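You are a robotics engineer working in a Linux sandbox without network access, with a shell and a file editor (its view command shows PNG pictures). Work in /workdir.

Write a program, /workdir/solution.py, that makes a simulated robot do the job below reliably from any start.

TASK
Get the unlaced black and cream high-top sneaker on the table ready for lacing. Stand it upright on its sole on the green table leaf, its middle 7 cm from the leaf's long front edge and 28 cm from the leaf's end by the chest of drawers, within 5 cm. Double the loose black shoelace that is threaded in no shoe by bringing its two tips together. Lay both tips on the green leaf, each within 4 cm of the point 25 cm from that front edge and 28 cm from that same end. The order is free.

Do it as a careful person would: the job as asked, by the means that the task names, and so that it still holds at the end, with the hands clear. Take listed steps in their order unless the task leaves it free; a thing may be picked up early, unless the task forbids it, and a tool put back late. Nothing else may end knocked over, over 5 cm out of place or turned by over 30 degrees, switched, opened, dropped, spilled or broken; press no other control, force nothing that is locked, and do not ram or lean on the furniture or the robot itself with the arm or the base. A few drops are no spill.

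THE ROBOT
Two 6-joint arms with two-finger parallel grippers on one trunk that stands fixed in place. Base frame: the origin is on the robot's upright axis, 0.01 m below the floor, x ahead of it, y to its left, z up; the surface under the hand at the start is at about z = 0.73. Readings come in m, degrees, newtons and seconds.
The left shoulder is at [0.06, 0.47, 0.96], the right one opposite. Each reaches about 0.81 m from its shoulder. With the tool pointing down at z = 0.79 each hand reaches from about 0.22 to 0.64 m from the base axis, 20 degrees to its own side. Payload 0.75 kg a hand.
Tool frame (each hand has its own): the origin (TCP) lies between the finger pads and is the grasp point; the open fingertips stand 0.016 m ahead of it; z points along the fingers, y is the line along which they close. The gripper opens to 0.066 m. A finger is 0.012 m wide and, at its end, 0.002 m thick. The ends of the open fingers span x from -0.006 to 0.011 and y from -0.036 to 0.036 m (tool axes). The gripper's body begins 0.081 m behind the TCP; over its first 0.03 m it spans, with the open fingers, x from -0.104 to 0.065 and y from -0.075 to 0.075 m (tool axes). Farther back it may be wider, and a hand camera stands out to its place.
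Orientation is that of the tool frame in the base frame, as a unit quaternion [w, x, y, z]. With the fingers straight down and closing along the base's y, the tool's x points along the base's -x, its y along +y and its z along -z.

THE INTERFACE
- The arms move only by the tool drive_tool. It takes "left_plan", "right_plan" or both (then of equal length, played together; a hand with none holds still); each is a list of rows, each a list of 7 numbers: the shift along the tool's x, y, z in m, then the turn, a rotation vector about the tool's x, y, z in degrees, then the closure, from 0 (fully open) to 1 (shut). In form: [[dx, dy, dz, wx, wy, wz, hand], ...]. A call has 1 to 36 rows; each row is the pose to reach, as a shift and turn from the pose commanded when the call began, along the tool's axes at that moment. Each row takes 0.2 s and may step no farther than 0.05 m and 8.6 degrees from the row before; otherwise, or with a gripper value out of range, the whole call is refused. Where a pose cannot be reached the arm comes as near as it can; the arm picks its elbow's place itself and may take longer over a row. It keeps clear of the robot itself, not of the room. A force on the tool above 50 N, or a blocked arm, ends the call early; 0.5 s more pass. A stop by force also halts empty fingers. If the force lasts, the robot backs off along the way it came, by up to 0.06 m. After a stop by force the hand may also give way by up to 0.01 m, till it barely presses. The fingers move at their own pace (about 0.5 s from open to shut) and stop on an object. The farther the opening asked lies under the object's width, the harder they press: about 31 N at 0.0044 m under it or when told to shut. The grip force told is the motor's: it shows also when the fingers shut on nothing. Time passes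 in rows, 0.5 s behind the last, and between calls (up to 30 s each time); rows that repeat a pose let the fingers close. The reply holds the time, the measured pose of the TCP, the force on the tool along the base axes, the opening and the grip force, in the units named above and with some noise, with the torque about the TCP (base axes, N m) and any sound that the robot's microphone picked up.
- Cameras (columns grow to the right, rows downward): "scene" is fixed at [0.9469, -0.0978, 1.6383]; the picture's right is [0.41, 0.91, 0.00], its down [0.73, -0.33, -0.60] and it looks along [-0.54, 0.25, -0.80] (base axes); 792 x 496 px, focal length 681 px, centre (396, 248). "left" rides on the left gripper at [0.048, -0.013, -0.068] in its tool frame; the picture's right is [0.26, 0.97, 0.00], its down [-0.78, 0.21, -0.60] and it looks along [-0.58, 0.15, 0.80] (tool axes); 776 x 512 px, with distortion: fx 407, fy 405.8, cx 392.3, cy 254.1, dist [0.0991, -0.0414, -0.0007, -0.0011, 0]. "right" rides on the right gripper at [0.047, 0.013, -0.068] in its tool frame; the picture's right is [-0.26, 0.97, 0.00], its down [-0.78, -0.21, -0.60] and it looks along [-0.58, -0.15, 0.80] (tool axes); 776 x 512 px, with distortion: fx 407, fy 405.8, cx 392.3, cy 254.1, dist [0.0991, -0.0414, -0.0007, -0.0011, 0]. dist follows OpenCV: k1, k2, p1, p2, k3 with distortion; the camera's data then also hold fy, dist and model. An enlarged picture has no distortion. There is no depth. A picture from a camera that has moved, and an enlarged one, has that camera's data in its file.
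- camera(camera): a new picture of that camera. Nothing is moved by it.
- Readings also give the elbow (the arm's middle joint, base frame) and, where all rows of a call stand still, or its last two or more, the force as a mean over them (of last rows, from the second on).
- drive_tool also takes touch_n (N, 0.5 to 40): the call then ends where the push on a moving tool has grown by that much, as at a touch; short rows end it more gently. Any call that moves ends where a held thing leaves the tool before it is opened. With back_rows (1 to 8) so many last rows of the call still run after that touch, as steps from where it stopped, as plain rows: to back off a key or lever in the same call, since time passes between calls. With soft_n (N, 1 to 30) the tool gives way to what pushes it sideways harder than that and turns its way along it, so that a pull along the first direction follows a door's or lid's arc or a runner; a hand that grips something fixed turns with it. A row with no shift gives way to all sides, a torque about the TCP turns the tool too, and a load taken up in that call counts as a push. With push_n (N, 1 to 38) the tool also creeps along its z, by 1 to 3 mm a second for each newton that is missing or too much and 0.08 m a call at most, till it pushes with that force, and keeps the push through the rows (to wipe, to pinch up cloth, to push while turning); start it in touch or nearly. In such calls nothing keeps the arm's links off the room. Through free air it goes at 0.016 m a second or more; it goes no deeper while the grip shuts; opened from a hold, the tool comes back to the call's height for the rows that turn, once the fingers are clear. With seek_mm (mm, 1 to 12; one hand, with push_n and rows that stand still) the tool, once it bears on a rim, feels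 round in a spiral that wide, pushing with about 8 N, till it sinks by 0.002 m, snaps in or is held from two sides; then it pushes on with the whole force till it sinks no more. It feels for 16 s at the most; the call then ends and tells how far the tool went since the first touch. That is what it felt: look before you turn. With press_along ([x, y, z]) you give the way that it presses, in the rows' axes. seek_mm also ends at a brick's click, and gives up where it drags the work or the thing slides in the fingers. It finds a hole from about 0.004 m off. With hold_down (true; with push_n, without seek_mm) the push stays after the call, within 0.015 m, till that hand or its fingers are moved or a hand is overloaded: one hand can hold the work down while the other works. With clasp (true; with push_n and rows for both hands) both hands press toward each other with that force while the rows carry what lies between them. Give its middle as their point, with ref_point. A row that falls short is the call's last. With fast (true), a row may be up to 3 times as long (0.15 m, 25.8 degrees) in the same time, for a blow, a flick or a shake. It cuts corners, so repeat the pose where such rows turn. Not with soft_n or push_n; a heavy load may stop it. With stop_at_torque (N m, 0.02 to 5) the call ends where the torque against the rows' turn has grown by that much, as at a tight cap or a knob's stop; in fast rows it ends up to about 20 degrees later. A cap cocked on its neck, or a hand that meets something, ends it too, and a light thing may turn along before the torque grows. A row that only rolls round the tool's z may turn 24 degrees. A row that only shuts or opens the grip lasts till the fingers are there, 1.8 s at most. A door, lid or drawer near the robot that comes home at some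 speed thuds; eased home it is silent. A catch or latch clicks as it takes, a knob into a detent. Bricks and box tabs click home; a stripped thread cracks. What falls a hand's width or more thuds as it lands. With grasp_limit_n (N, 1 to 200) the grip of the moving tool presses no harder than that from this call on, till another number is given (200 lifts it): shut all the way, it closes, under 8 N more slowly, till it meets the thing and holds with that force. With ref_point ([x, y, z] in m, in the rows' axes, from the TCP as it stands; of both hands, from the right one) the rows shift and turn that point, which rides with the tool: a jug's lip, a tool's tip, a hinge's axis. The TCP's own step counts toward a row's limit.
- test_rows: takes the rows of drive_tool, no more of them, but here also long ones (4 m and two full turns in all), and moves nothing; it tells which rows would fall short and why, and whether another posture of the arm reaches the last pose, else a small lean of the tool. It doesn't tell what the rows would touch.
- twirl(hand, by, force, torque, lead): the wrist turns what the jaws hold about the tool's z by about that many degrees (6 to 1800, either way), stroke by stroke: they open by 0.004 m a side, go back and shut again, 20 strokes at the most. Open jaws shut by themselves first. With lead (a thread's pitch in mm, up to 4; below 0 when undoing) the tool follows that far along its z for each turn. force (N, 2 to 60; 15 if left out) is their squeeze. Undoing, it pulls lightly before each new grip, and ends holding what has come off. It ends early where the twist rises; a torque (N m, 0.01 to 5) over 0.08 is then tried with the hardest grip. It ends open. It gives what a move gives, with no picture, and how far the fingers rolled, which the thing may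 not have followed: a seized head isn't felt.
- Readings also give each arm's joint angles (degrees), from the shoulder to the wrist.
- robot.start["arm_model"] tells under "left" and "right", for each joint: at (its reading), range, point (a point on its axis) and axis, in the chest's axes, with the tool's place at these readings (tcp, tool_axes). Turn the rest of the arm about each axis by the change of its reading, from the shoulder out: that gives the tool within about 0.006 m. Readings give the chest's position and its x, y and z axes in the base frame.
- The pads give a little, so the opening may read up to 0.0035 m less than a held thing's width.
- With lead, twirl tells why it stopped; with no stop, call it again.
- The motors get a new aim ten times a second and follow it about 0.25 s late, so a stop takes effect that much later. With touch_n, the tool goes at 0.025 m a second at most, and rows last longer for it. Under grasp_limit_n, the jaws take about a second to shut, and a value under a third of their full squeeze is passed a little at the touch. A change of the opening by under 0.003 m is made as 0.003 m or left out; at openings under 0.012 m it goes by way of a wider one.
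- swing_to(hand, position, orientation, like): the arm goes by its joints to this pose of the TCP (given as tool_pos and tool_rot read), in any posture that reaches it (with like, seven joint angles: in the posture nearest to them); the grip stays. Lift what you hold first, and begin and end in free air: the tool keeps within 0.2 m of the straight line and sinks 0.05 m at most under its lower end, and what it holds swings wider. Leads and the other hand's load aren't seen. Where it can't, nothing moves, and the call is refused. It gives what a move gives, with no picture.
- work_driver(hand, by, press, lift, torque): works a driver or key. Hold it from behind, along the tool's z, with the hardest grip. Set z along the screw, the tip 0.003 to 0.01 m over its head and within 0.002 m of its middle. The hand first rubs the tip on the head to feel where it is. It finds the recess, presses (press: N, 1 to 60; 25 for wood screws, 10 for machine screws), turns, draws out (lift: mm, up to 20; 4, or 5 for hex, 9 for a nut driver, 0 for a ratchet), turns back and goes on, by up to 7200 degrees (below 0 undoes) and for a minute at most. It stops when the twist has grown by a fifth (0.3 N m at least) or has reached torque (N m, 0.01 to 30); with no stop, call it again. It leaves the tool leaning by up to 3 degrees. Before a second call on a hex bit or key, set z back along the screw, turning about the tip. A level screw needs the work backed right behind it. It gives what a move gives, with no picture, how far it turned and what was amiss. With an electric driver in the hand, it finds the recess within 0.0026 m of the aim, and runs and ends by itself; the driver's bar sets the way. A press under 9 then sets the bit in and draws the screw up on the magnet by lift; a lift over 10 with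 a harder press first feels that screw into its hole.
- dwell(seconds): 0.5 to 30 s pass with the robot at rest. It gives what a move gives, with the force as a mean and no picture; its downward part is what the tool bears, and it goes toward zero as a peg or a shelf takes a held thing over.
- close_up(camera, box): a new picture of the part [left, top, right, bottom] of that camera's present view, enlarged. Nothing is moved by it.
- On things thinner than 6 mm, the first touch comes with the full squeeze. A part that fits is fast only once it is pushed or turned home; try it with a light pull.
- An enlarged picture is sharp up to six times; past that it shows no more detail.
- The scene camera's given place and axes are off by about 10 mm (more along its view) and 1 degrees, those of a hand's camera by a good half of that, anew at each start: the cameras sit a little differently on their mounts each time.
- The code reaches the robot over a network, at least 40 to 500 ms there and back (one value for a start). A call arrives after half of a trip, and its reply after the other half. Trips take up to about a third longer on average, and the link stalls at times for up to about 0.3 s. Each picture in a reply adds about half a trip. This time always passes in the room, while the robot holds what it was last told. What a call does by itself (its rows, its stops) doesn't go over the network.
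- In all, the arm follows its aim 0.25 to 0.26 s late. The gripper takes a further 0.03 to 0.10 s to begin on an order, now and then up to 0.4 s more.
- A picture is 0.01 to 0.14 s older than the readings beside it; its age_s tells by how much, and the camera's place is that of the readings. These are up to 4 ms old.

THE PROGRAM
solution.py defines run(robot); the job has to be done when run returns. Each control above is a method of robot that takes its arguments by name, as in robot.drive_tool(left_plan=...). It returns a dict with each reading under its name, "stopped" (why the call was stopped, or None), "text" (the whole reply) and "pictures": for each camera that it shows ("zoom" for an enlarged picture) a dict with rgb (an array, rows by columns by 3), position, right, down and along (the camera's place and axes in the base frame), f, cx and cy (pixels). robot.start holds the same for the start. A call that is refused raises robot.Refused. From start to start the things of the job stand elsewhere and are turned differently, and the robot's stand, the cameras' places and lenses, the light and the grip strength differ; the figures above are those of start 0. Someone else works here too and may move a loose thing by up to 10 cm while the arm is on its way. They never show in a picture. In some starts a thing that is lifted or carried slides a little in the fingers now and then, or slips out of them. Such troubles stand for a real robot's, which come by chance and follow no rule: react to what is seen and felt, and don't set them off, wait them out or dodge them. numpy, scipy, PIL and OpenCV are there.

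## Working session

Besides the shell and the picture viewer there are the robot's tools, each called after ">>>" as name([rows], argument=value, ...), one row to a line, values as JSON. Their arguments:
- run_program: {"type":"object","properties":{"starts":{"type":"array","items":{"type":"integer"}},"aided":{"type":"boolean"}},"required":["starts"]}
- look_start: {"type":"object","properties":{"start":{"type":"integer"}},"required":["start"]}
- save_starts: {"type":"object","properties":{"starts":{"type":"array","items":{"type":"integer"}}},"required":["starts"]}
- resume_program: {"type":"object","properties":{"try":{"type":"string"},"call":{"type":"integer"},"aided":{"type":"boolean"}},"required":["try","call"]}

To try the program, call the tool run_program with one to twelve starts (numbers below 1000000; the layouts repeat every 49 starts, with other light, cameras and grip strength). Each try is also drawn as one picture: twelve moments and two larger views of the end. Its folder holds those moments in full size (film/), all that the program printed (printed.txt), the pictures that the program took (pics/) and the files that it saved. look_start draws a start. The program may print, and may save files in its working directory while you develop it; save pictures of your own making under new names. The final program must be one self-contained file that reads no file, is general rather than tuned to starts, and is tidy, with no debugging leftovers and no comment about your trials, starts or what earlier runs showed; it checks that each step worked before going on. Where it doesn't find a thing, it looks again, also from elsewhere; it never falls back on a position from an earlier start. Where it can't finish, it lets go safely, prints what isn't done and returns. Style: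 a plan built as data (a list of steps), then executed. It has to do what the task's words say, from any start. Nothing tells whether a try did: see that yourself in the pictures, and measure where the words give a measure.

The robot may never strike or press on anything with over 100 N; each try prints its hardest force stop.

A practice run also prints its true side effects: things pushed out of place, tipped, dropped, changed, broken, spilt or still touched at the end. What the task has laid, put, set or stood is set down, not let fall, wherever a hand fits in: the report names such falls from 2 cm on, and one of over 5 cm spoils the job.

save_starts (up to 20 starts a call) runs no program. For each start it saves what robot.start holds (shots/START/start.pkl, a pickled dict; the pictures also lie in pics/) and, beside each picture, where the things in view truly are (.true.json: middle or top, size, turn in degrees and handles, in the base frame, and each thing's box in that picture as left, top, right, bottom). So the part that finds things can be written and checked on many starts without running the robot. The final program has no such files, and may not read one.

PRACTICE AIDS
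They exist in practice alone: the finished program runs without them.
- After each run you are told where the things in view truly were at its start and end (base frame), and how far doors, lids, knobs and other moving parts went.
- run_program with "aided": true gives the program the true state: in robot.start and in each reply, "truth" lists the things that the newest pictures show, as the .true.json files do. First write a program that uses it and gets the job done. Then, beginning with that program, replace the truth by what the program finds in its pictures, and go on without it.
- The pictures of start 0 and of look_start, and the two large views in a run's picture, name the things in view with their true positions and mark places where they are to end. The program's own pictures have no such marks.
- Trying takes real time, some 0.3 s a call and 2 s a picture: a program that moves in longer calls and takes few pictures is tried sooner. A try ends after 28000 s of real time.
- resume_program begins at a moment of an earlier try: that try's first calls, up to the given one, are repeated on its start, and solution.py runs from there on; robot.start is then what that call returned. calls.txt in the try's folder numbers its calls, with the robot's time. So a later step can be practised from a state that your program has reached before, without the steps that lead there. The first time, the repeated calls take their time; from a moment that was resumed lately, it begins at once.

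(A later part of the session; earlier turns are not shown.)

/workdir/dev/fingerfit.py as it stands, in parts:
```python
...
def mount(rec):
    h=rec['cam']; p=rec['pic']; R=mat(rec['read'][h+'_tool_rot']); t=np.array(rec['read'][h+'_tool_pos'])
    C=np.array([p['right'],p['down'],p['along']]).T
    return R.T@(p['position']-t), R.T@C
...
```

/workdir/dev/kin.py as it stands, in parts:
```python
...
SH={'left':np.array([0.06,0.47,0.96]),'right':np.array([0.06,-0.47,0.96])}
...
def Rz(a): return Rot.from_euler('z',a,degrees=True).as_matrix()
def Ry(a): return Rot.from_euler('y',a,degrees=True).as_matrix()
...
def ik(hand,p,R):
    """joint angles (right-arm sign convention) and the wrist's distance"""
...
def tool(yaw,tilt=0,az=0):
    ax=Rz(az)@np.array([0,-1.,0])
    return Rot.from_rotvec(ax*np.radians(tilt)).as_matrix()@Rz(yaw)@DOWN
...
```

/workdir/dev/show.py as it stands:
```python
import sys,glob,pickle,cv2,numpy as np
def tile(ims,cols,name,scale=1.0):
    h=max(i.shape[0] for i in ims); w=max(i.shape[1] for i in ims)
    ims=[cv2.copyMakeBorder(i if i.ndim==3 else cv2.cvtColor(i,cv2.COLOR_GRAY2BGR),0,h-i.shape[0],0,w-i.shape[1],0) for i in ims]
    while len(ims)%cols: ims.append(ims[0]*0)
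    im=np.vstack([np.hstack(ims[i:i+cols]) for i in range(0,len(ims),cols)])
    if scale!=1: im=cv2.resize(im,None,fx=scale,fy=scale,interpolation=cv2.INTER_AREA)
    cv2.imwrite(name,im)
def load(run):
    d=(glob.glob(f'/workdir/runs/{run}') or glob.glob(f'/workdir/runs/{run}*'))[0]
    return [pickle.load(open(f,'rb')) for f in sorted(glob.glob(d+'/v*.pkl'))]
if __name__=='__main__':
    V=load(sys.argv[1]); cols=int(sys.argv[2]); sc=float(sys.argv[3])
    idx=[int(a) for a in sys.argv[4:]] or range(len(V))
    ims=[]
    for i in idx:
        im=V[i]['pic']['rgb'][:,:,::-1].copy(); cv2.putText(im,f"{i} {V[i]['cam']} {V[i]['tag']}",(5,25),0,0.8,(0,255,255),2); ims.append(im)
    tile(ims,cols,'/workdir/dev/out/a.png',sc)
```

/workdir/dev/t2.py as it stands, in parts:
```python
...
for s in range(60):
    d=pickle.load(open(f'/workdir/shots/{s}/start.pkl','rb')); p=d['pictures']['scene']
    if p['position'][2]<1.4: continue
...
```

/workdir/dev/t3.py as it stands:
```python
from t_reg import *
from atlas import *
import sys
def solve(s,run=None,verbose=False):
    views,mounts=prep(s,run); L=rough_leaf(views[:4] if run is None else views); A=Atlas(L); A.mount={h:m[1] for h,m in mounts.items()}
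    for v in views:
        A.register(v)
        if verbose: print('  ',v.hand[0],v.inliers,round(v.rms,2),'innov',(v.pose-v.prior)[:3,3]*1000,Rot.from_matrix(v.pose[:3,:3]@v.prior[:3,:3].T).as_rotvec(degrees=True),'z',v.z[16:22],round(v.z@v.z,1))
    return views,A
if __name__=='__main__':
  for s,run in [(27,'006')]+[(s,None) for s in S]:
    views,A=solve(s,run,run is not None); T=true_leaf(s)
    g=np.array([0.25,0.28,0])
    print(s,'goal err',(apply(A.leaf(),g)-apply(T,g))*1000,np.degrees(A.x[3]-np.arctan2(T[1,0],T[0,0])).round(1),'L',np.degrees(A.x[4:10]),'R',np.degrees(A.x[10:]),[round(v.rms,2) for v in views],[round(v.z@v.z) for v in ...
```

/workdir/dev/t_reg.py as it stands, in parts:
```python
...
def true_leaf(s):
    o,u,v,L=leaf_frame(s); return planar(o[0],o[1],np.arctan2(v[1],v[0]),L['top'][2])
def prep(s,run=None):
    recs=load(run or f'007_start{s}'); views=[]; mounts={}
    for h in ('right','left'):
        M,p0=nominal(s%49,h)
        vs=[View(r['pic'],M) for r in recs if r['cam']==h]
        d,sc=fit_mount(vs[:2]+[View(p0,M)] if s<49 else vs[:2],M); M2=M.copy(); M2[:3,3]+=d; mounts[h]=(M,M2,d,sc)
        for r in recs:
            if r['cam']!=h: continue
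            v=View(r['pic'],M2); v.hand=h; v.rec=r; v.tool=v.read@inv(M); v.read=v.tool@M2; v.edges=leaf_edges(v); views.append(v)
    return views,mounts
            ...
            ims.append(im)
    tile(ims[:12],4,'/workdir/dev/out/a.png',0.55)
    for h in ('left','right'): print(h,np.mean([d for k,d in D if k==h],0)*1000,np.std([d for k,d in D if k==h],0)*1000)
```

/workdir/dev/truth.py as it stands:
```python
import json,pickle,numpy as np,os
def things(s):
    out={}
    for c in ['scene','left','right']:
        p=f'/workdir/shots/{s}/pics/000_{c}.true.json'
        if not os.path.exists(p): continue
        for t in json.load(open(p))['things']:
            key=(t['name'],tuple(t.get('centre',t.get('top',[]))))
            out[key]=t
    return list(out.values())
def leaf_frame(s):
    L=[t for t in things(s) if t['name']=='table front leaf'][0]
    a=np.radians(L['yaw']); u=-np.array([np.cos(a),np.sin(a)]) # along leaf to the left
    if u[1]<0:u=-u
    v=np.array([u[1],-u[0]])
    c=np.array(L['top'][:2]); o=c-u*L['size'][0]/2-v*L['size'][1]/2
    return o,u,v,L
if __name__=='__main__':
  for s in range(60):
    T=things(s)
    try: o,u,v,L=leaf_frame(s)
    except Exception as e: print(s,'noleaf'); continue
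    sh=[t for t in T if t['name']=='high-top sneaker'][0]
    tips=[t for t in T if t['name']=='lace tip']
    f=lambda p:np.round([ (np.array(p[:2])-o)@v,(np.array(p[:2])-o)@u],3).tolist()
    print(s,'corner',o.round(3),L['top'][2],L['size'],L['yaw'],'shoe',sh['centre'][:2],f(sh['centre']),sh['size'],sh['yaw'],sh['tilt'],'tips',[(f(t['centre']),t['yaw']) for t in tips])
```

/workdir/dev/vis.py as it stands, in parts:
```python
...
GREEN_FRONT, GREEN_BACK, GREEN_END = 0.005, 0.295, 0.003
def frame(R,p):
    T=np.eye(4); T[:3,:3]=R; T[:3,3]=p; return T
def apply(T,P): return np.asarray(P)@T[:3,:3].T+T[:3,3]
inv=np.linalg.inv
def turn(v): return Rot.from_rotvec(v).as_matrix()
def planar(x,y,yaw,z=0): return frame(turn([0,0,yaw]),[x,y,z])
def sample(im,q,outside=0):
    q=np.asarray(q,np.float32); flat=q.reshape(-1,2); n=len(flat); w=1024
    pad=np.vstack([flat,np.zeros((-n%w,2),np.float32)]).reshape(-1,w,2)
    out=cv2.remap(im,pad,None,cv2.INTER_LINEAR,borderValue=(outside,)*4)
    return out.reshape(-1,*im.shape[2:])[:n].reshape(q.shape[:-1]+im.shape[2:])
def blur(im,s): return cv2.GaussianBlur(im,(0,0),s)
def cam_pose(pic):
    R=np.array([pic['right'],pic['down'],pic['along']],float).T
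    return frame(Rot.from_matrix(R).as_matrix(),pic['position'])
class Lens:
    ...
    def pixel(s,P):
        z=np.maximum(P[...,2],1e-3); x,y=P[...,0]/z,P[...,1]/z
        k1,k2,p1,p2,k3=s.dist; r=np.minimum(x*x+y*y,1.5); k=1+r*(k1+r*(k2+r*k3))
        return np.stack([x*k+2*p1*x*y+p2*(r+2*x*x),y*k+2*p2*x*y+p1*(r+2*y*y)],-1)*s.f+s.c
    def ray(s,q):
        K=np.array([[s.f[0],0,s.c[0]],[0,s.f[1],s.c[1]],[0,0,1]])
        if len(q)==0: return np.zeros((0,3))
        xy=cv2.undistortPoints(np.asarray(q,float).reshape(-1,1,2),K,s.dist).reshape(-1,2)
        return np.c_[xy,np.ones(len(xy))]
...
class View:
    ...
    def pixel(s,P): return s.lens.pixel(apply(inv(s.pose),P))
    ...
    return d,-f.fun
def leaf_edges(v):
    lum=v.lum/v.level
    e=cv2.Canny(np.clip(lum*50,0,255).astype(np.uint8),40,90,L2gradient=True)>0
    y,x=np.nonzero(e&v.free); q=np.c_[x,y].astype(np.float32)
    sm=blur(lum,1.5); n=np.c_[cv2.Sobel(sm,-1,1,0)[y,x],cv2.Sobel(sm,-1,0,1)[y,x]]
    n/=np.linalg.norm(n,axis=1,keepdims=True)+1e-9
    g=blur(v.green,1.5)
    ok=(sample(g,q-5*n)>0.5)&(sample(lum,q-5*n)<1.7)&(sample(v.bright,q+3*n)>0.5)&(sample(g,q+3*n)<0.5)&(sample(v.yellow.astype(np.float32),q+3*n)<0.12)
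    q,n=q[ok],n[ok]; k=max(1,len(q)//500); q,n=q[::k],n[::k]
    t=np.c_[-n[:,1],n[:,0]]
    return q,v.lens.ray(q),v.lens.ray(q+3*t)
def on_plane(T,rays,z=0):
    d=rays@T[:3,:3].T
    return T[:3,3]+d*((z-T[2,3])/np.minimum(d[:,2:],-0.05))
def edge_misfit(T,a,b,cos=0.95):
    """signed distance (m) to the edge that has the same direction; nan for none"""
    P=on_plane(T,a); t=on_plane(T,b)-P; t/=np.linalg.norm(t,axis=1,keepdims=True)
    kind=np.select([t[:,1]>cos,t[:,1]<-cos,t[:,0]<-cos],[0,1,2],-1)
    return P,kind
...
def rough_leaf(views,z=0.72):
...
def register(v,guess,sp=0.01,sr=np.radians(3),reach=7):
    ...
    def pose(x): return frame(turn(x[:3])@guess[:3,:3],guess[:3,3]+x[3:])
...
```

```bash
cd /workdir/dev; python3 - <<'E'
s=open('vis.py').read()
a=s.index('def leaf_edges'); b=s.index('def on_plane')
s=s[:a]+'''def leaf_edges(v):
    lum=v.lum/v.level
    e=cv2.Canny(np.clip(np.sqrt(lum)*100,0,255).astype(np.uint8),30,60,L2gradient=True)>0
    y,x=np.nonzero(e&v.free); q=np.c_[x,y].astype(np.float32)
    sm=blur(lum,1.5); n=np.c_[cv2.Sobel(sm,-1,1,0)[y,x],cv2.Sobel(sm,-1,0,1)[y,x]]
    n/=np.linalg.norm(n,axis=1,keepdims=True)+1e-9
    g=blur(v.green,1.5); dark,light=sample(lum,q-5*n),sample(lum,q+3*n)
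    ok=(sample(g,q-5*n)>0.5)&(dark<1.7)&(light>1.8*dark)&(sample(g,q+3*n)<0.5)&(sample(v.yellow.astype(np.float32),q+3*n)<0.12)
    q,n=q[ok],n[ok]; k=max(1,len(q)//500); q,n=q[::k],n[::k]
    t=np.c_[-n[:,1],n[:,0]]
    return q,v.lens.ray(q),v.lens.ray(q+3*t)
'''+s[b:]
open('vis.py','w').write(s)
E
python3 t3.py 2>&1 | sed 's/np.float64//g' | tail -13 | cut -c1-50
cat > carve.py <<'E'
from t3 import *
from truth import things
from scipy import ndimage as ndi
def scene_view(p):
    v=View.__new__(View); v.pic=p; v.lens=Lens(p); v.rgb=rgb=blur(p['rgb'].astype(np.float32),0.7); v.lum=rgb.mean(2); log=np.log(rgb+4)
    neutral=np.median((log-log[...,:1])[v.lum>np.percentile(v.lum,90)],axis=0); ch=log[...,1]-log[...,0]-neutral[1]; v.yellow=log[...,0]-log[...,2]+neutral[2]
    leaf=(blur(ch,2)>0.15)&(v.lum<110); v.level=np.median(v.lum[leaf]); v.green=(ch/np.median(ch[leaf])).astype(np.float32); v.bright=np.clip((v.lum/v.level-1.2)/1.2,0,1).astype(np.float32); v.free=v.lum>-1
    v.edges=leaf_edges(v); return v
def true_shoe(s):
    t=[t for t in things(s) if t['name']=='high-top sneaker'][0]
    return inv(true_leaf(s))@planar(t['centre'][0],t['centre'][1],np.radians(t['yaw']),t['foot_top_z'][0])
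def dataset():
    out=[]
    for s in S:
        views,A=solve(s)
        for v in views: out.append((s,v))
    for s in range(60):
        p=pickle.load(open(f'/workdir/shots/{s}/start.pkl','rb'))['pictures']['scene'] if s not in S else load(f'007_start{s}')[4]['pic']
        v=scene_view(p); register(v,inv(true_leaf(s))@cam_pose(p),0.008,np.radians(0.8),2); v.hand='scene'
        if min(v.inliers[1:])>20: out.append((s,v))
    return out
if __name__=='__main__':
    D=dataset(); print(len(D))
    xs,ys,zs=np.arange(-0.16,0.161,0.002),np.arange(-0.07,0.071,0.002),np.arange(0,0.171,0.002)
    G=np.stack(np.meshgrid(xs,ys,zs,indexing='ij'),-1).astype(np.float32); bg=np.zeros(G.shape[:3]); n=bg.copy()
    for s,v in D:
        Sh=true_shoe(s); Sh[2,3]=0
        fg=((blur(v.green,1)<0.55)&(v.bright<0.6))|(v.yellow>0.1)
        fg=ndi.binary_closing(fg,iterations=2); holes=ndi.binary_fill_holes(fg)&~fg; lab,k=ndi.label(holes); sz=np.bincount(lab.ravel()); fg|=holes&(sz[lab]<4000)
        m=np.where(v.free,np.where(fg,1,2),0).astype(np.uint8)
        q=v.pixel(apply(Sh,G)).round().astype(int); ok=(q[...,0]>=0)&(q[...,0]<m.shape[1])&(q[...,1]>=0)&(q[...,1]<m.shape[0])
        r=np.where(ok,m[q[...,1].clip(0,m.shape[0]-1),q[...,0].clip(0,m.shape[1]-1)],0); bg+=r==2; n+=r>0
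    f=bg/np.maximum(n,1); np.save('out/carve.npy',f)
    ims=[]
    def pic(a,t):
        im=cv2.applyColorMap(np.clip(255-a*255/0.4,0,255).astype(np.uint8),cv2.COLORMAP_JET); im=cv2.resize(im,None,fx=3,fy=3,interpolation=cv2.INTER_NEAREST); cv2.putText(im,t,(3,15),0,0.5,(255,255,255)); return im
    for z in (0.004,0.02,0.04,0.06,0.08,0.1,0.12,0.134,0.144): ims.append(pic(f[:,::-1,int(round(z/0.002))].T,f'z={z}'))
    ims.append(pic(f.min(1)[:,::-1].T,'side'))
    for y in (-0.024,0.0): ims.append(pic(f[:,int(round((y+0.07)/0.002)),::-1].T,f'y={y}'))
    tile(ims,3,'out/a.png')
E
time python3 carve.py
```

```text
27 goal err [2.6 3.  0. ] 1.1 L [ 0.4 -0.3 -0.   0
0 goal err [ 4.3  4.2 -3.7] 1.5 L [0.  0.1 0.1 2.3
1 goal err [ 3.  -4.  -1.1] 1.6 L [ 0.5 -0.5 -0.3 
3 goal err [  2.7 -14.4  -5.1] 1.6 L [ 0.1 -0.2  0
4 goal err [ 5.3 -2.2 -3.2] 1.7 L [-0.1  0.3 -0.1 
6 goal err [ -7.1 -62.4 -25.8] 0.9 L [-0.4  0.9  1
9 goal err [13.6  0.7 -1. ] 0.3 L [-0.3 -0.1 -0.4 
17 goal err [ 0.9 -3.8 -3.4] -0.4 L [-0.1 -0.   0.
20 goal err [-2.3  0.3 -0.3] 0.8 L [ 0.5 -0.5  0.1
28 goal err [ 0.1 -4.  -3.9] 1.7 L [ 0.4 -0.3 -0.1
33 goal err [ 1.4 -4.1 -2. ] 1.0 L [ 0.2 -0.1  0. 
40 goal err [ 8.6  6.6 -0.6] 1.5 L [ 0.2 -0.4 -0.3
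45 goal err [  7.8  39.2 -14.6] -0.4 L [-0.1 -0.6 
108
real	0m23.207s
user	0m20.263s
sys	0m3.067s
```

View /workdir/dev/out/a.png

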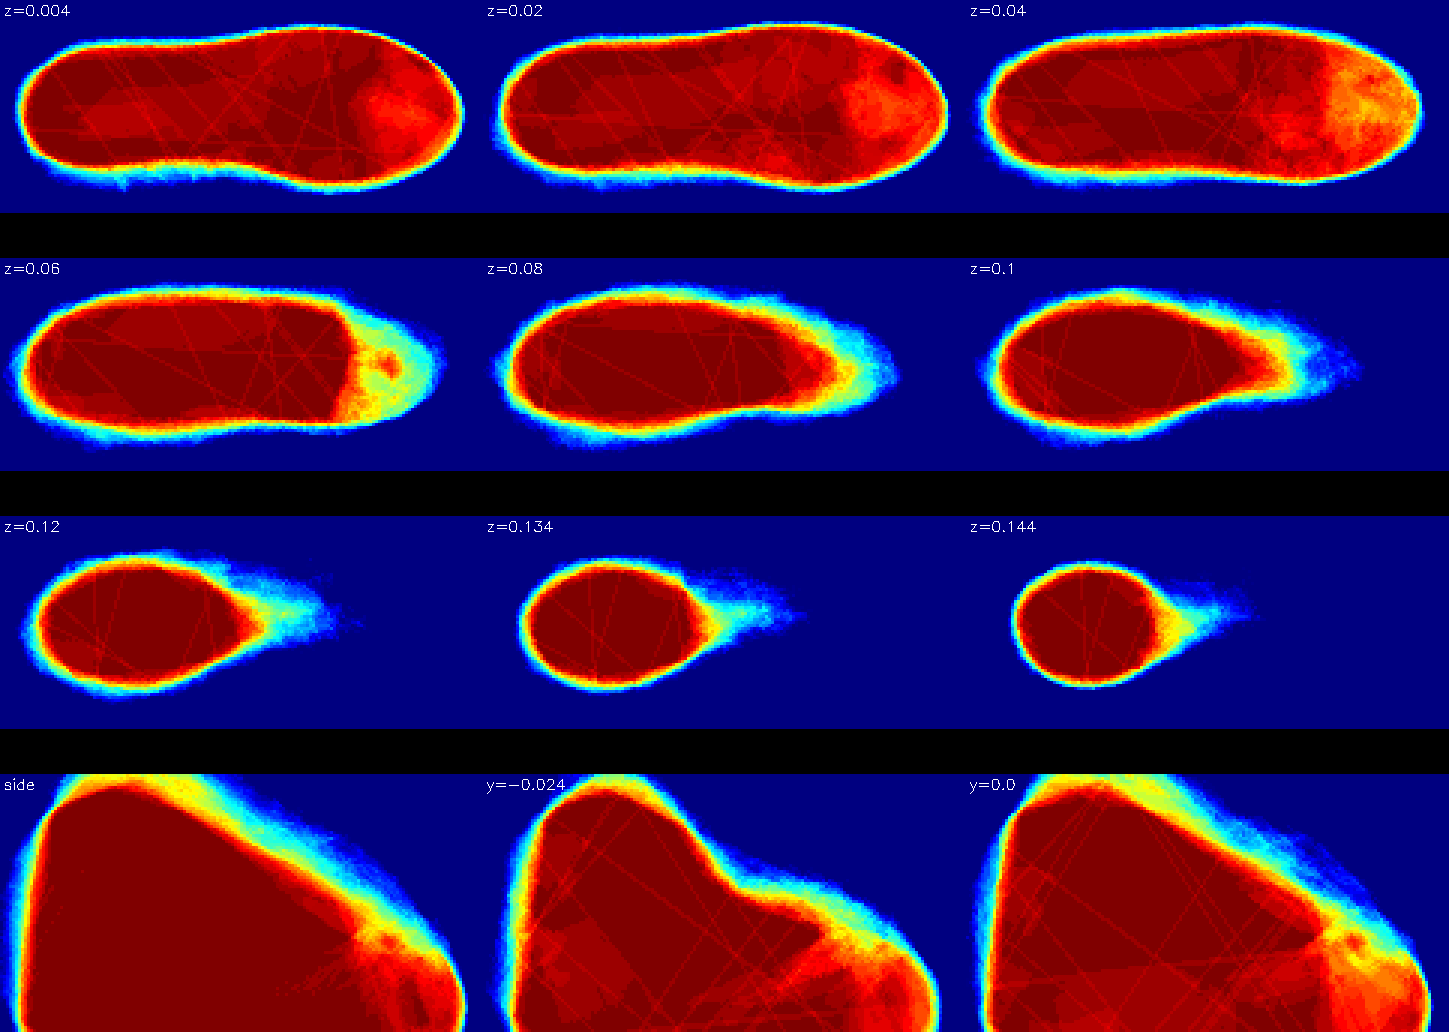

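```bash
cd /workdir/dev; python3 - <<'E' 2>&1 | sed 's/np.float64//g'
from t3 import *
ims=[]
for s in (6,45,9):
    views,A=solve(s,None,True)
    for v in views:
        im=(255*(v.pic['rgb'][:,:,::-1]/255.)**0.6).astype(np.uint8).copy()
        for q,o,k in zip(v.edges[0].astype(int),v.ok,v.kind): cv2.circle(im,tuple(map(int,q)),2,[(0,255,0),(0,255,255),(255,255,0)][k] if o else (0,0,255),-1)
        ims.append(im)
tile(ims,4,'out/a.png',0.6)
E
```

```text
   r [188, 261, 141] 0.82 innov [ -5.5 -29.5  32. ] [-3.3  1.3  4.4] z [ 0.   0.1  0.1  0.1  0.5 -0.5] 12.0
   r [50, 405, 30] 0.42 innov [-6.3  5.2 -0.9] [0.2 0.2 1.6] z [ 0.4  0.2  0.1  0.6 -0.1 -0.7] 4.2
   l [179, 472, 0] 0.71 innov [  5.2  -3.6 -38. ] [ 2.7 -0.4 -0.8] z [-0.   0.8  0.9 -0.1 -0.5 -0.1] 28.8
   l [0, 710, 207] 0.37 innov [-16.8  -1.4   6.8] [-0.5 -1.8  0.1] z [-0.2 -0.3 -0.2 -0.2 -0.4 -0.1] 3.6
   r [148, 229, 133] 0.67 innov [-22.5  10.8  11.4] [ 2.3 -3.6 -3.9] z [-0.  -0.2 -0.3 -0.3 -0.8 -0.2] 7.3
   r [7, 344, 83] 0.32 innov [0.4 3.6 0.3] [ 0.5 -0.2  0.5] z [ 0.2  0.2 -0.   0.2 -0.7 -0.1] 1.6
   l [167, 356, 125] 0.76 innov [ 5.5  2.  36.3] [0.2 0.9 3.9] z [-0.1 -0.5 -0.9 -0.   0.7 -0.5] 41.6
   l [0, 558, 239] 0.39 innov [ 5.   0.2 -1.3] [0.  0.5 0.3] z [ 0.2  0.1  0.   0.1  0.1 -0.2] 0.9
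   r [231, 152, 143] 0.36 innov [-25.1  19.5   0.4] [-1.7 -2.4  2.7] z [ 0.   0.  -0.1 -0.2 -0.2 -0.3] 2.3
   r [102, 271, 127] 0.35 innov [-0.5  0.7  0.2] [-0.  -0.2  0.4] z [ 0.1 -0.  -0.   0.1 -0.1 -0.3] 0.3
   l [158, 275, 102] 0.39 innov [-7.5 -5.8  8. ] [-2.5 -3.1  1.1] z [-0.1 -0.1 -0.2 -0.  -0.9 -0.3] 7.3
   l [84, 547, 38] 0.38 innov [-1.  -2.7  0.6] [-0.7  0.  -0.4] z [-0.3  0.1 -0.  -0.4 -0.5  0.1] 1.4
```

View /workdir/dev/out/a.png

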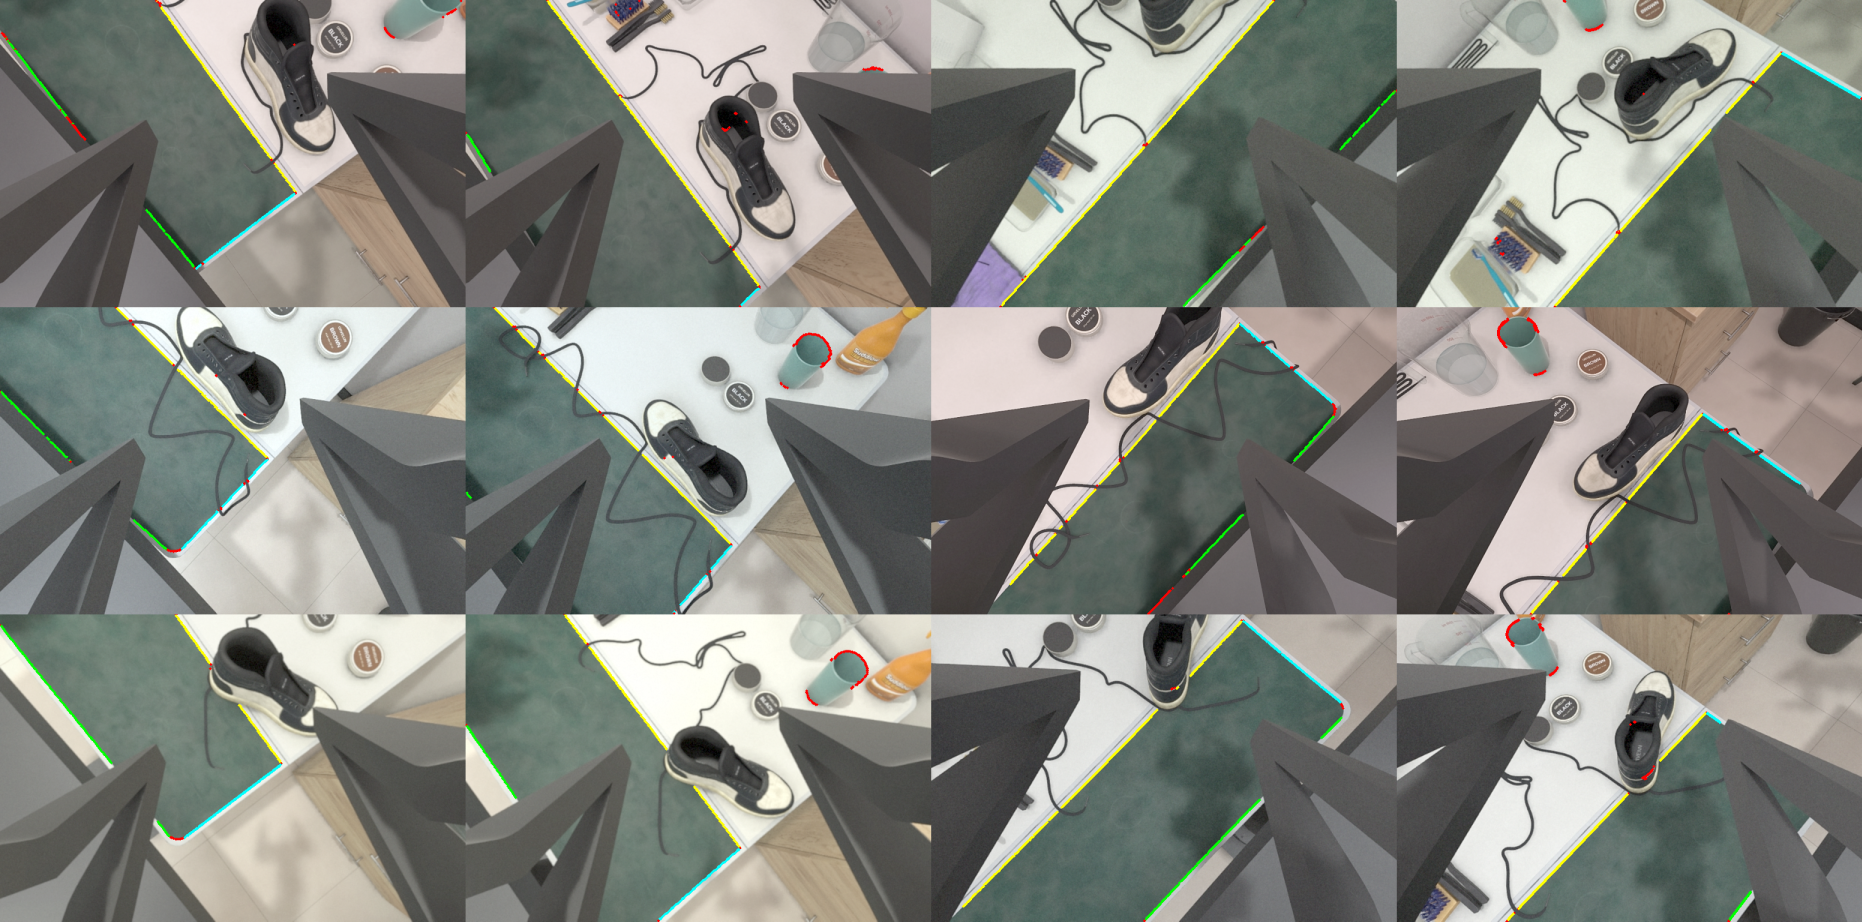

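```bash
cd /workdir/dev; sed -i 's/&(light>1.8\*dark)&/\&(light>1.8)\&/' vis.py
cat > atlas.py <<'E'
from vis import *
import kin
def joint_axes(hand,tool):
    j,_=kin.ik(hand,tool[:3,3],tool[:3,:3]); sh=kin.SH[hand]
    wrist=tool[:3,3]-kin.HAND*tool[:3,2]
    side=kin.Rz(j[0])[:,1]; F=kin.Rz(j[0])@kin.Ry(j[1]+j[2]); fore=F[:,2]
    axes=np.array([[0,0,1.],side,side,fore,(F@kin.Rz(j[3]))[:,1],tool[:3,2]])
    pts=np.array([sh,sh,wrist-kin.FORE*fore,wrist,wrist,wrist])
    return np.c_[axes,np.cross(axes,tool[:3,3]-pts)]
def bent(twists,tool,delta):
    t=delta@twists
    return frame(turn(t[:3])@tool[:3,:3],tool[:3,3]+t[3:])
def jac(f,x,h=1e-5):
    r=f(x); return r,np.array([(f(x+e)-r)/h for e in np.eye(len(x))*h]).T
SIG_J=np.radians([0.4,0.4,0.5,2,1.5,3]); SIG_V=np.r_[np.radians([0.1,0.12,0.15,0.4,0.4,0.6]),[0.001]*3]
EDGE_POINT=np.array([[GREEN_FRONT,0,0],[GREEN_BACK,0,0],[0,GREEN_END,0]]); EDGE_WAY=np.array([[0,1.,0],[0,1,0],[1,0,0]])
def off_line(T,rays,kind):
    n=np.cross(EDGE_POINT[kind]-T[:3,3],EDGE_WAY[kind])@T[:3,:3]
    return (n*rays).sum(1)/np.linalg.norm(n[:,:2],axis=1)*407
def straight(xy,tol=1.2/407):
    i,j=np.random.default_rng(0).integers(len(xy),size=(2,200))
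    t=xy[i]-xy[j]; t/=np.linalg.norm(t,axis=1,keepdims=True)+1e-12; n=np.c_[-t[:,1],t[:,0]]
    near=(np.abs(n@xy.T-(n*xy[i]).sum(1)[:,None])<tol)&(i!=j)[:,None]
    ok=near[near.sum(1).argmax()]; c=xy[ok].mean(0); t=np.linalg.svd(xy[ok]-c,full_matrices=False)[2][0]; sd=((xy[ok]-c)@t).std()
    return ok,np.c_[[c-sd*t,c+sd*t],[1,1]],sd*407
class Atlas:
    def __init__(s,leaf,sz=0.012):
        s.x0=np.r_[leaf[:3,3],np.arctan2(leaf[1,0],leaf[0,0]),np.zeros(12)]; s.x=s.x0.copy()
        s.sig=np.r_[0.03,0.03,sz,0.06,SIG_J,SIG_J]; s.cov=np.diag(s.sig**2); s.mount={}; s.obs=[]
    def leaf(s,x=None):
        x=s.x if x is None else x; return planar(x[0],x[1],x[3],x[2])
    def locator(s,h,tool):
        tw=joint_axes(h,tool); k=4 if h=='left' else 10
        def at(x,n=np.zeros(9)):
            T=inv(s.leaf(x))@bent(tw,tool,x[k:k+6]+n[:6]); T[:3,3]+=n[6:]; return T
        return at
    def true(s,h,tool): return s.locator(h,tool)(s.x)
    def learn(s,at,misfit):
        Jn=jac(lambda n:misfit(at(s.x,n*SIG_V)),np.zeros(9),1e-3)[1]; C=Jn@Jn.T+np.eye(len(Jn)); W=inv(np.linalg.cholesky(C))
        r,J=jac(lambda x:misfit(at(x)),s.x); s.chi=r@np.linalg.solve(C+J@s.cov@J.T,r)
        s.obs.append(lambda x:W@misfit(at(x)))
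        for it in range(3):
            r,J=jac(lambda x:np.concatenate([(x-s.x0)/s.sig]+[o(x) for o in s.obs]),s.x)
            s.cov=inv(J.T@J); s.x=s.x-s.cov@J.T@r
        return lambda: at(s.x,-SIG_V*(Jn.T@np.linalg.solve(C,misfit(at(s.x)))))
    def register(s,v):
        a,b=v.edges[1:]; at=s.locator(v.hand,v.tool); M=s.mount[v.hand]
        v.prior=at(s.x)@M; P,kind=edge_misfit(v.prior,a,b)
        r,J=jac(lambda x:off_line(at(x)@M,a,kind),s.x); sd=np.sqrt(((J@s.cov)*J).sum(1)+16)
        rays,kinds,sig=[],[],[]; v.ok=np.zeros(len(a),bool); v.kind=kind; v.inliers=[0,0,0]
        for k in range(3):
            idx=np.nonzero((kind==k)&(np.abs(r)<3.5*sd))[0]
            if len(idx)<20: continue
            ok,ends,spread=straight(a[idx,:2])
            if ok.sum()>=20 and spread>8: rays+=list(ends); kinds+=[k,k]; sig+=[0.4+3/np.sqrt(ok.sum())]*2; v.ok[idx[ok]]=True; v.inliers[k]=int(ok.sum())
        rays,kinds,sig=np.array(rays),np.array(kinds),np.array(sig)
        best=s.learn(at,lambda T:off_line(T@M,rays,kinds)/sig) if len(rays) else (lambda:at(s.x))
        v.update=lambda:setattr(v,'pose',best()@M); v.update(); v.chi=s.chi
E
cat > t3.py <<'E'
from t_reg import *
from atlas import *
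import sys
def solve(s,run=None,verbose=False):
    views,mounts=prep(s,run); L=rough_leaf(views[:4] if run is None else views); A=Atlas(L); A.mount={h:m[1] for h,m in mounts.items()}
    for v in views:
        A.register(v)
        if verbose: print('  ',v.hand[0],v.inliers,'innov',(v.pose-v.prior)[:3,3]*1000,Rot.from_matrix(v.pose[:3,:3]@v.prior[:3,:3].T).as_rotvec(degrees=True),round(v.chi,1))
    for v in views: v.update()
    return views,A
if __name__=='__main__':
  for s,run in [(27,'006')]+[(s,None) for s in S]:
    views,A=solve(s,run,run is not None); T=true_leaf(s)
    g=np.array([0.25,0.28,0])
    print(s,'goal err',(apply(A.leaf(),g)-apply(T,g))*1000,np.degrees(A.x[3]-np.arctan2(T[1,0],T[0,0])).round(1),'sd',np.sqrt(np.diag(A.cov))[:3]*1000,'L',np.degrees(A.x[4:10]),'R',np.degrees(A.x[10:]),[round(v.chi) for v in views])
E
time python3 t3.py 2>&1 | sed 's/np.float64//g'
```

```text
   r [0, 180, 207] innov [-9.5 -9.5  2.2] [ 2.2  1.4 -0.5] 3.3
   r [238, 155, 153] innov [ 0.4 -9.5  0.8] [-0.1 -1.1 -0.1] 1.2
   r [118, 298, 124] innov [-0.6  0.2  0.3] [ 0.1 -0.   0.1] 0.1
   r [241, 130, 147] innov [-1.3 -1.4  0. ] [-0.1 -0.3 -0. ] 0.5
   r [206, 160, 180] innov [-0.6  0.3 -0. ] [ 0. -0. -0.] 0.1
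   l [396, 255, 0] innov [-0.8  0.8 -0.2] [ 0.8 -0.   1.2] 0.4
   l [373, 220, 39] innov [0.3 1.8 0.5] [ 0.1 -0.1 -0. ] 0.7
   l [83, 370, 166] innov [1.3 1.6 0.3] [ 0.1 -0.1  0. ] 0.7
   l [289, 214, 0] innov [ 0.1  0.5 -0. ] [-0.  -0.2  0.2] 0.2
27 goal err [ 2.4  1.1 -2.2] 0.9 sd [3.4 2.8 2.2] L [ 0.2 -0.   0.1  0.3  0.6 -0.8] R [-0.1 -0.2 -0.2  1.9 -1.8 -1.1] [3, 1, 0, 0, 0, 0, 1, 1, 0]
0 goal err [ 1.3  0.7 -4.5] 0.7 sd [7.1 3.2 2.7] L [-0.1  0.1  0.1  1.7  0.8  3.3] R [ 0.1 -0.  -0.   0.9 -0.5 -2.5] [1, 0, 3, 1]
1 goal err [-0.2 -9.8 -4.5] -0.2 sd [7.4 3.9 3. ] L [ 0.1 -0.2 -0.1 -3.5  0.5 -0.2] R [-0.1 -0.1 -0.  -0.8 -0.5 -2. ] [1, 0, 3, 3]
3 goal err [ 1.2 12.6 -1.4] 0.2 sd [ 7.8 14.4 11.3] L [-0.1 -0.  -0.  -1.  -0.3  1.6] R [-0.  -0.  -0.1 -1.  -0.6 -1.8] [1, 0, 1, 0]
4 goal err [-1.6 -8.2 -1.7] -0.4 sd [7.3 3.9 2.7] L [-0.1  0.  -0.1  0.5  0.3 -1.7] R [ 0.1  0.2  0.  -2.7 -0.8  3.5] [4, 3, 2, 1]
6 goal err [ -4.4 -18.2  -6.9] 0.1 sd [ 8.4 13.9  3.8] L [-0.1  0.   0.1  2.1  0.8  4.1] R [ 0.   0.   0.   0.7  0.2 -1.2] [0, 0, 4, 1]
9 goal err [ 7.3 -1.9 -2.8] -0.3 sd [7.9 4.5 2.9] L [-0.2 -0.1 -0.3  0.5 -2.7 -0.4] R [ 0.1  0.1 -0.  -0.9 -0.5 -3.1] [1, 1, 6, 2]
17 goal err [ 0.7 -3.9 -3.5] -0.5 sd [5.5 5.1 3.1] L [-0.1  0.   0.1  0.6  0.4  0.1] R [-0.   0.1  0.1  0.   1.5 -1.5] [2, 0, 0, 1]
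20 goal err [-3.2 -2.3 -2.7] -0.0 sd [7.1 3.4 2.7] L [ 0.3 -0.1  0.1 -1.5  0.1  1.7] R [-0.2 -0.3 -0.   1.3  2.  -0.9] [1, 1, 5, 3]
28 goal err [-3.8 -9.5 -6.2] 0.2 sd [7.5 4.8 2.9] L [ 0.1 -0.1 -0.  -3.1  0.7 -2.1] R [-0.   0.   0.1 -1.6  1.2 -1.3] [3, 0, 4, 1]
33 goal err [-1.2 -8.8 -3.7] -0.2 sd [7.2 3.3 2.8] L [ 0.   0.   0.1 -1.2  0.3  1.2] R [ 0.1 -0.2 -0.2 -0.9 -0.6 -0.6] [1, 0, 1, 0]
40 goal err [ 3.7  2.6 -2.8] 0.6 sd [7.2 3.5 2.7] L [ 0.  -0.2 -0.2  1.9 -0.2  1.5] R [-0.2 -0.   0.   1.7 -0.8  4.1] [5, 0, 3, 1]
45 goal err [-0.3 17.1  3.9] -1.4 sd [ 7.8 13.3 11.4] L [-0.  -0.  -0.  -0.9 -0.2 -3. ] R [-0.  -0.  -0.1 -1.2 -1.1  1.7] [4, 0, 1, 0]
real	0m9.706s
user	0m8.890s
sys	0m0.990s
```

```bash
cd /workdir/dev; sed -i 's/^GREEN_FRONT, GREEN_BACK, GREEN_END = .*/GREEN_FRONT, GREEN_BACK, GREEN_END = 0.006, 0.294, 0.001/' vis.py
cat > t4.py <<'E'
from carve import *
D=dataset()
def rect(v,Sh,P):
    im=sample(v.pic['rgb'],v.pixel(apply(Sh,P)))[:,:,::-1]; return (255*(im/255.)**0.55).astype(np.uint8).copy()
side=[];top=[]
for s,v in D:
    Sh=true_shoe(s); Sh[2,3]=0; c=apply(inv(Sh),v.pose[:3,3]); d=c-[-0.03,0,0.1]; d/=np.linalg.norm(d)
    q=v.pixel(apply(Sh,[-0.08,0,0.14])).astype(int); vis=0<q[0]<770 and 0<q[1]<490 and v.free[q[1],q[0]]
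    if vis:
        side.append((abs(d[1]),s,v,Sh)); d=c-[-0.08,0,0.14]; top.append((d[2]/np.linalg.norm(d),s,v,Sh))
ims=[]; r=0.0006
xs=np.arange(-0.16,0.16,r)
def grid(im,b0,sign):
    for x in np.arange(-0.14,0.15,0.02): i=int((x+0.16)/r); im[::4,i]=(0,255,255); cv2.putText(im,str(int(round(x*100))),(i-6,10),0,0.35,(0,0,255))
    for z in np.arange(-0.08,0.17,0.02):
        j=int((b0-z)/r)
        if 0<j<im.shape[0]: im[j,::4]=(0,255,255); cv2.putText(im,str(int(round(z*100))),(0,j+3),0,0.35,(0,0,255))
    return im
for a,s,v,Sh in sorted(side,key=lambda t:-t[0])[:6]:
    X,Z=np.meshgrid(xs,np.arange(0.17,-0.02,-r)); im=grid(rect(v,Sh,np.stack([X,0*X,Z],-1)),0.17,1); cv2.putText(im,f'{s} {a:.2f}',(430,30),0,0.5,(255,0,0)); ims.append(im)
for a,s,v,Sh in sorted(top,key=lambda t:-t[0])[:6]:
    X,Y=np.meshgrid(xs,np.arange(0.09,-0.1,-r)); im=grid(rect(v,Sh,np.stack([X,Y,0*X+0.138],-1)),0.09,1); cv2.putText(im,f'{s} {a:.2f}',(430,30),0,0.5,(255,0,0)); ims.append(im)
tile(ims,3,'out/a.png')
E
python3 t4.py
```

```text
(no output)
```

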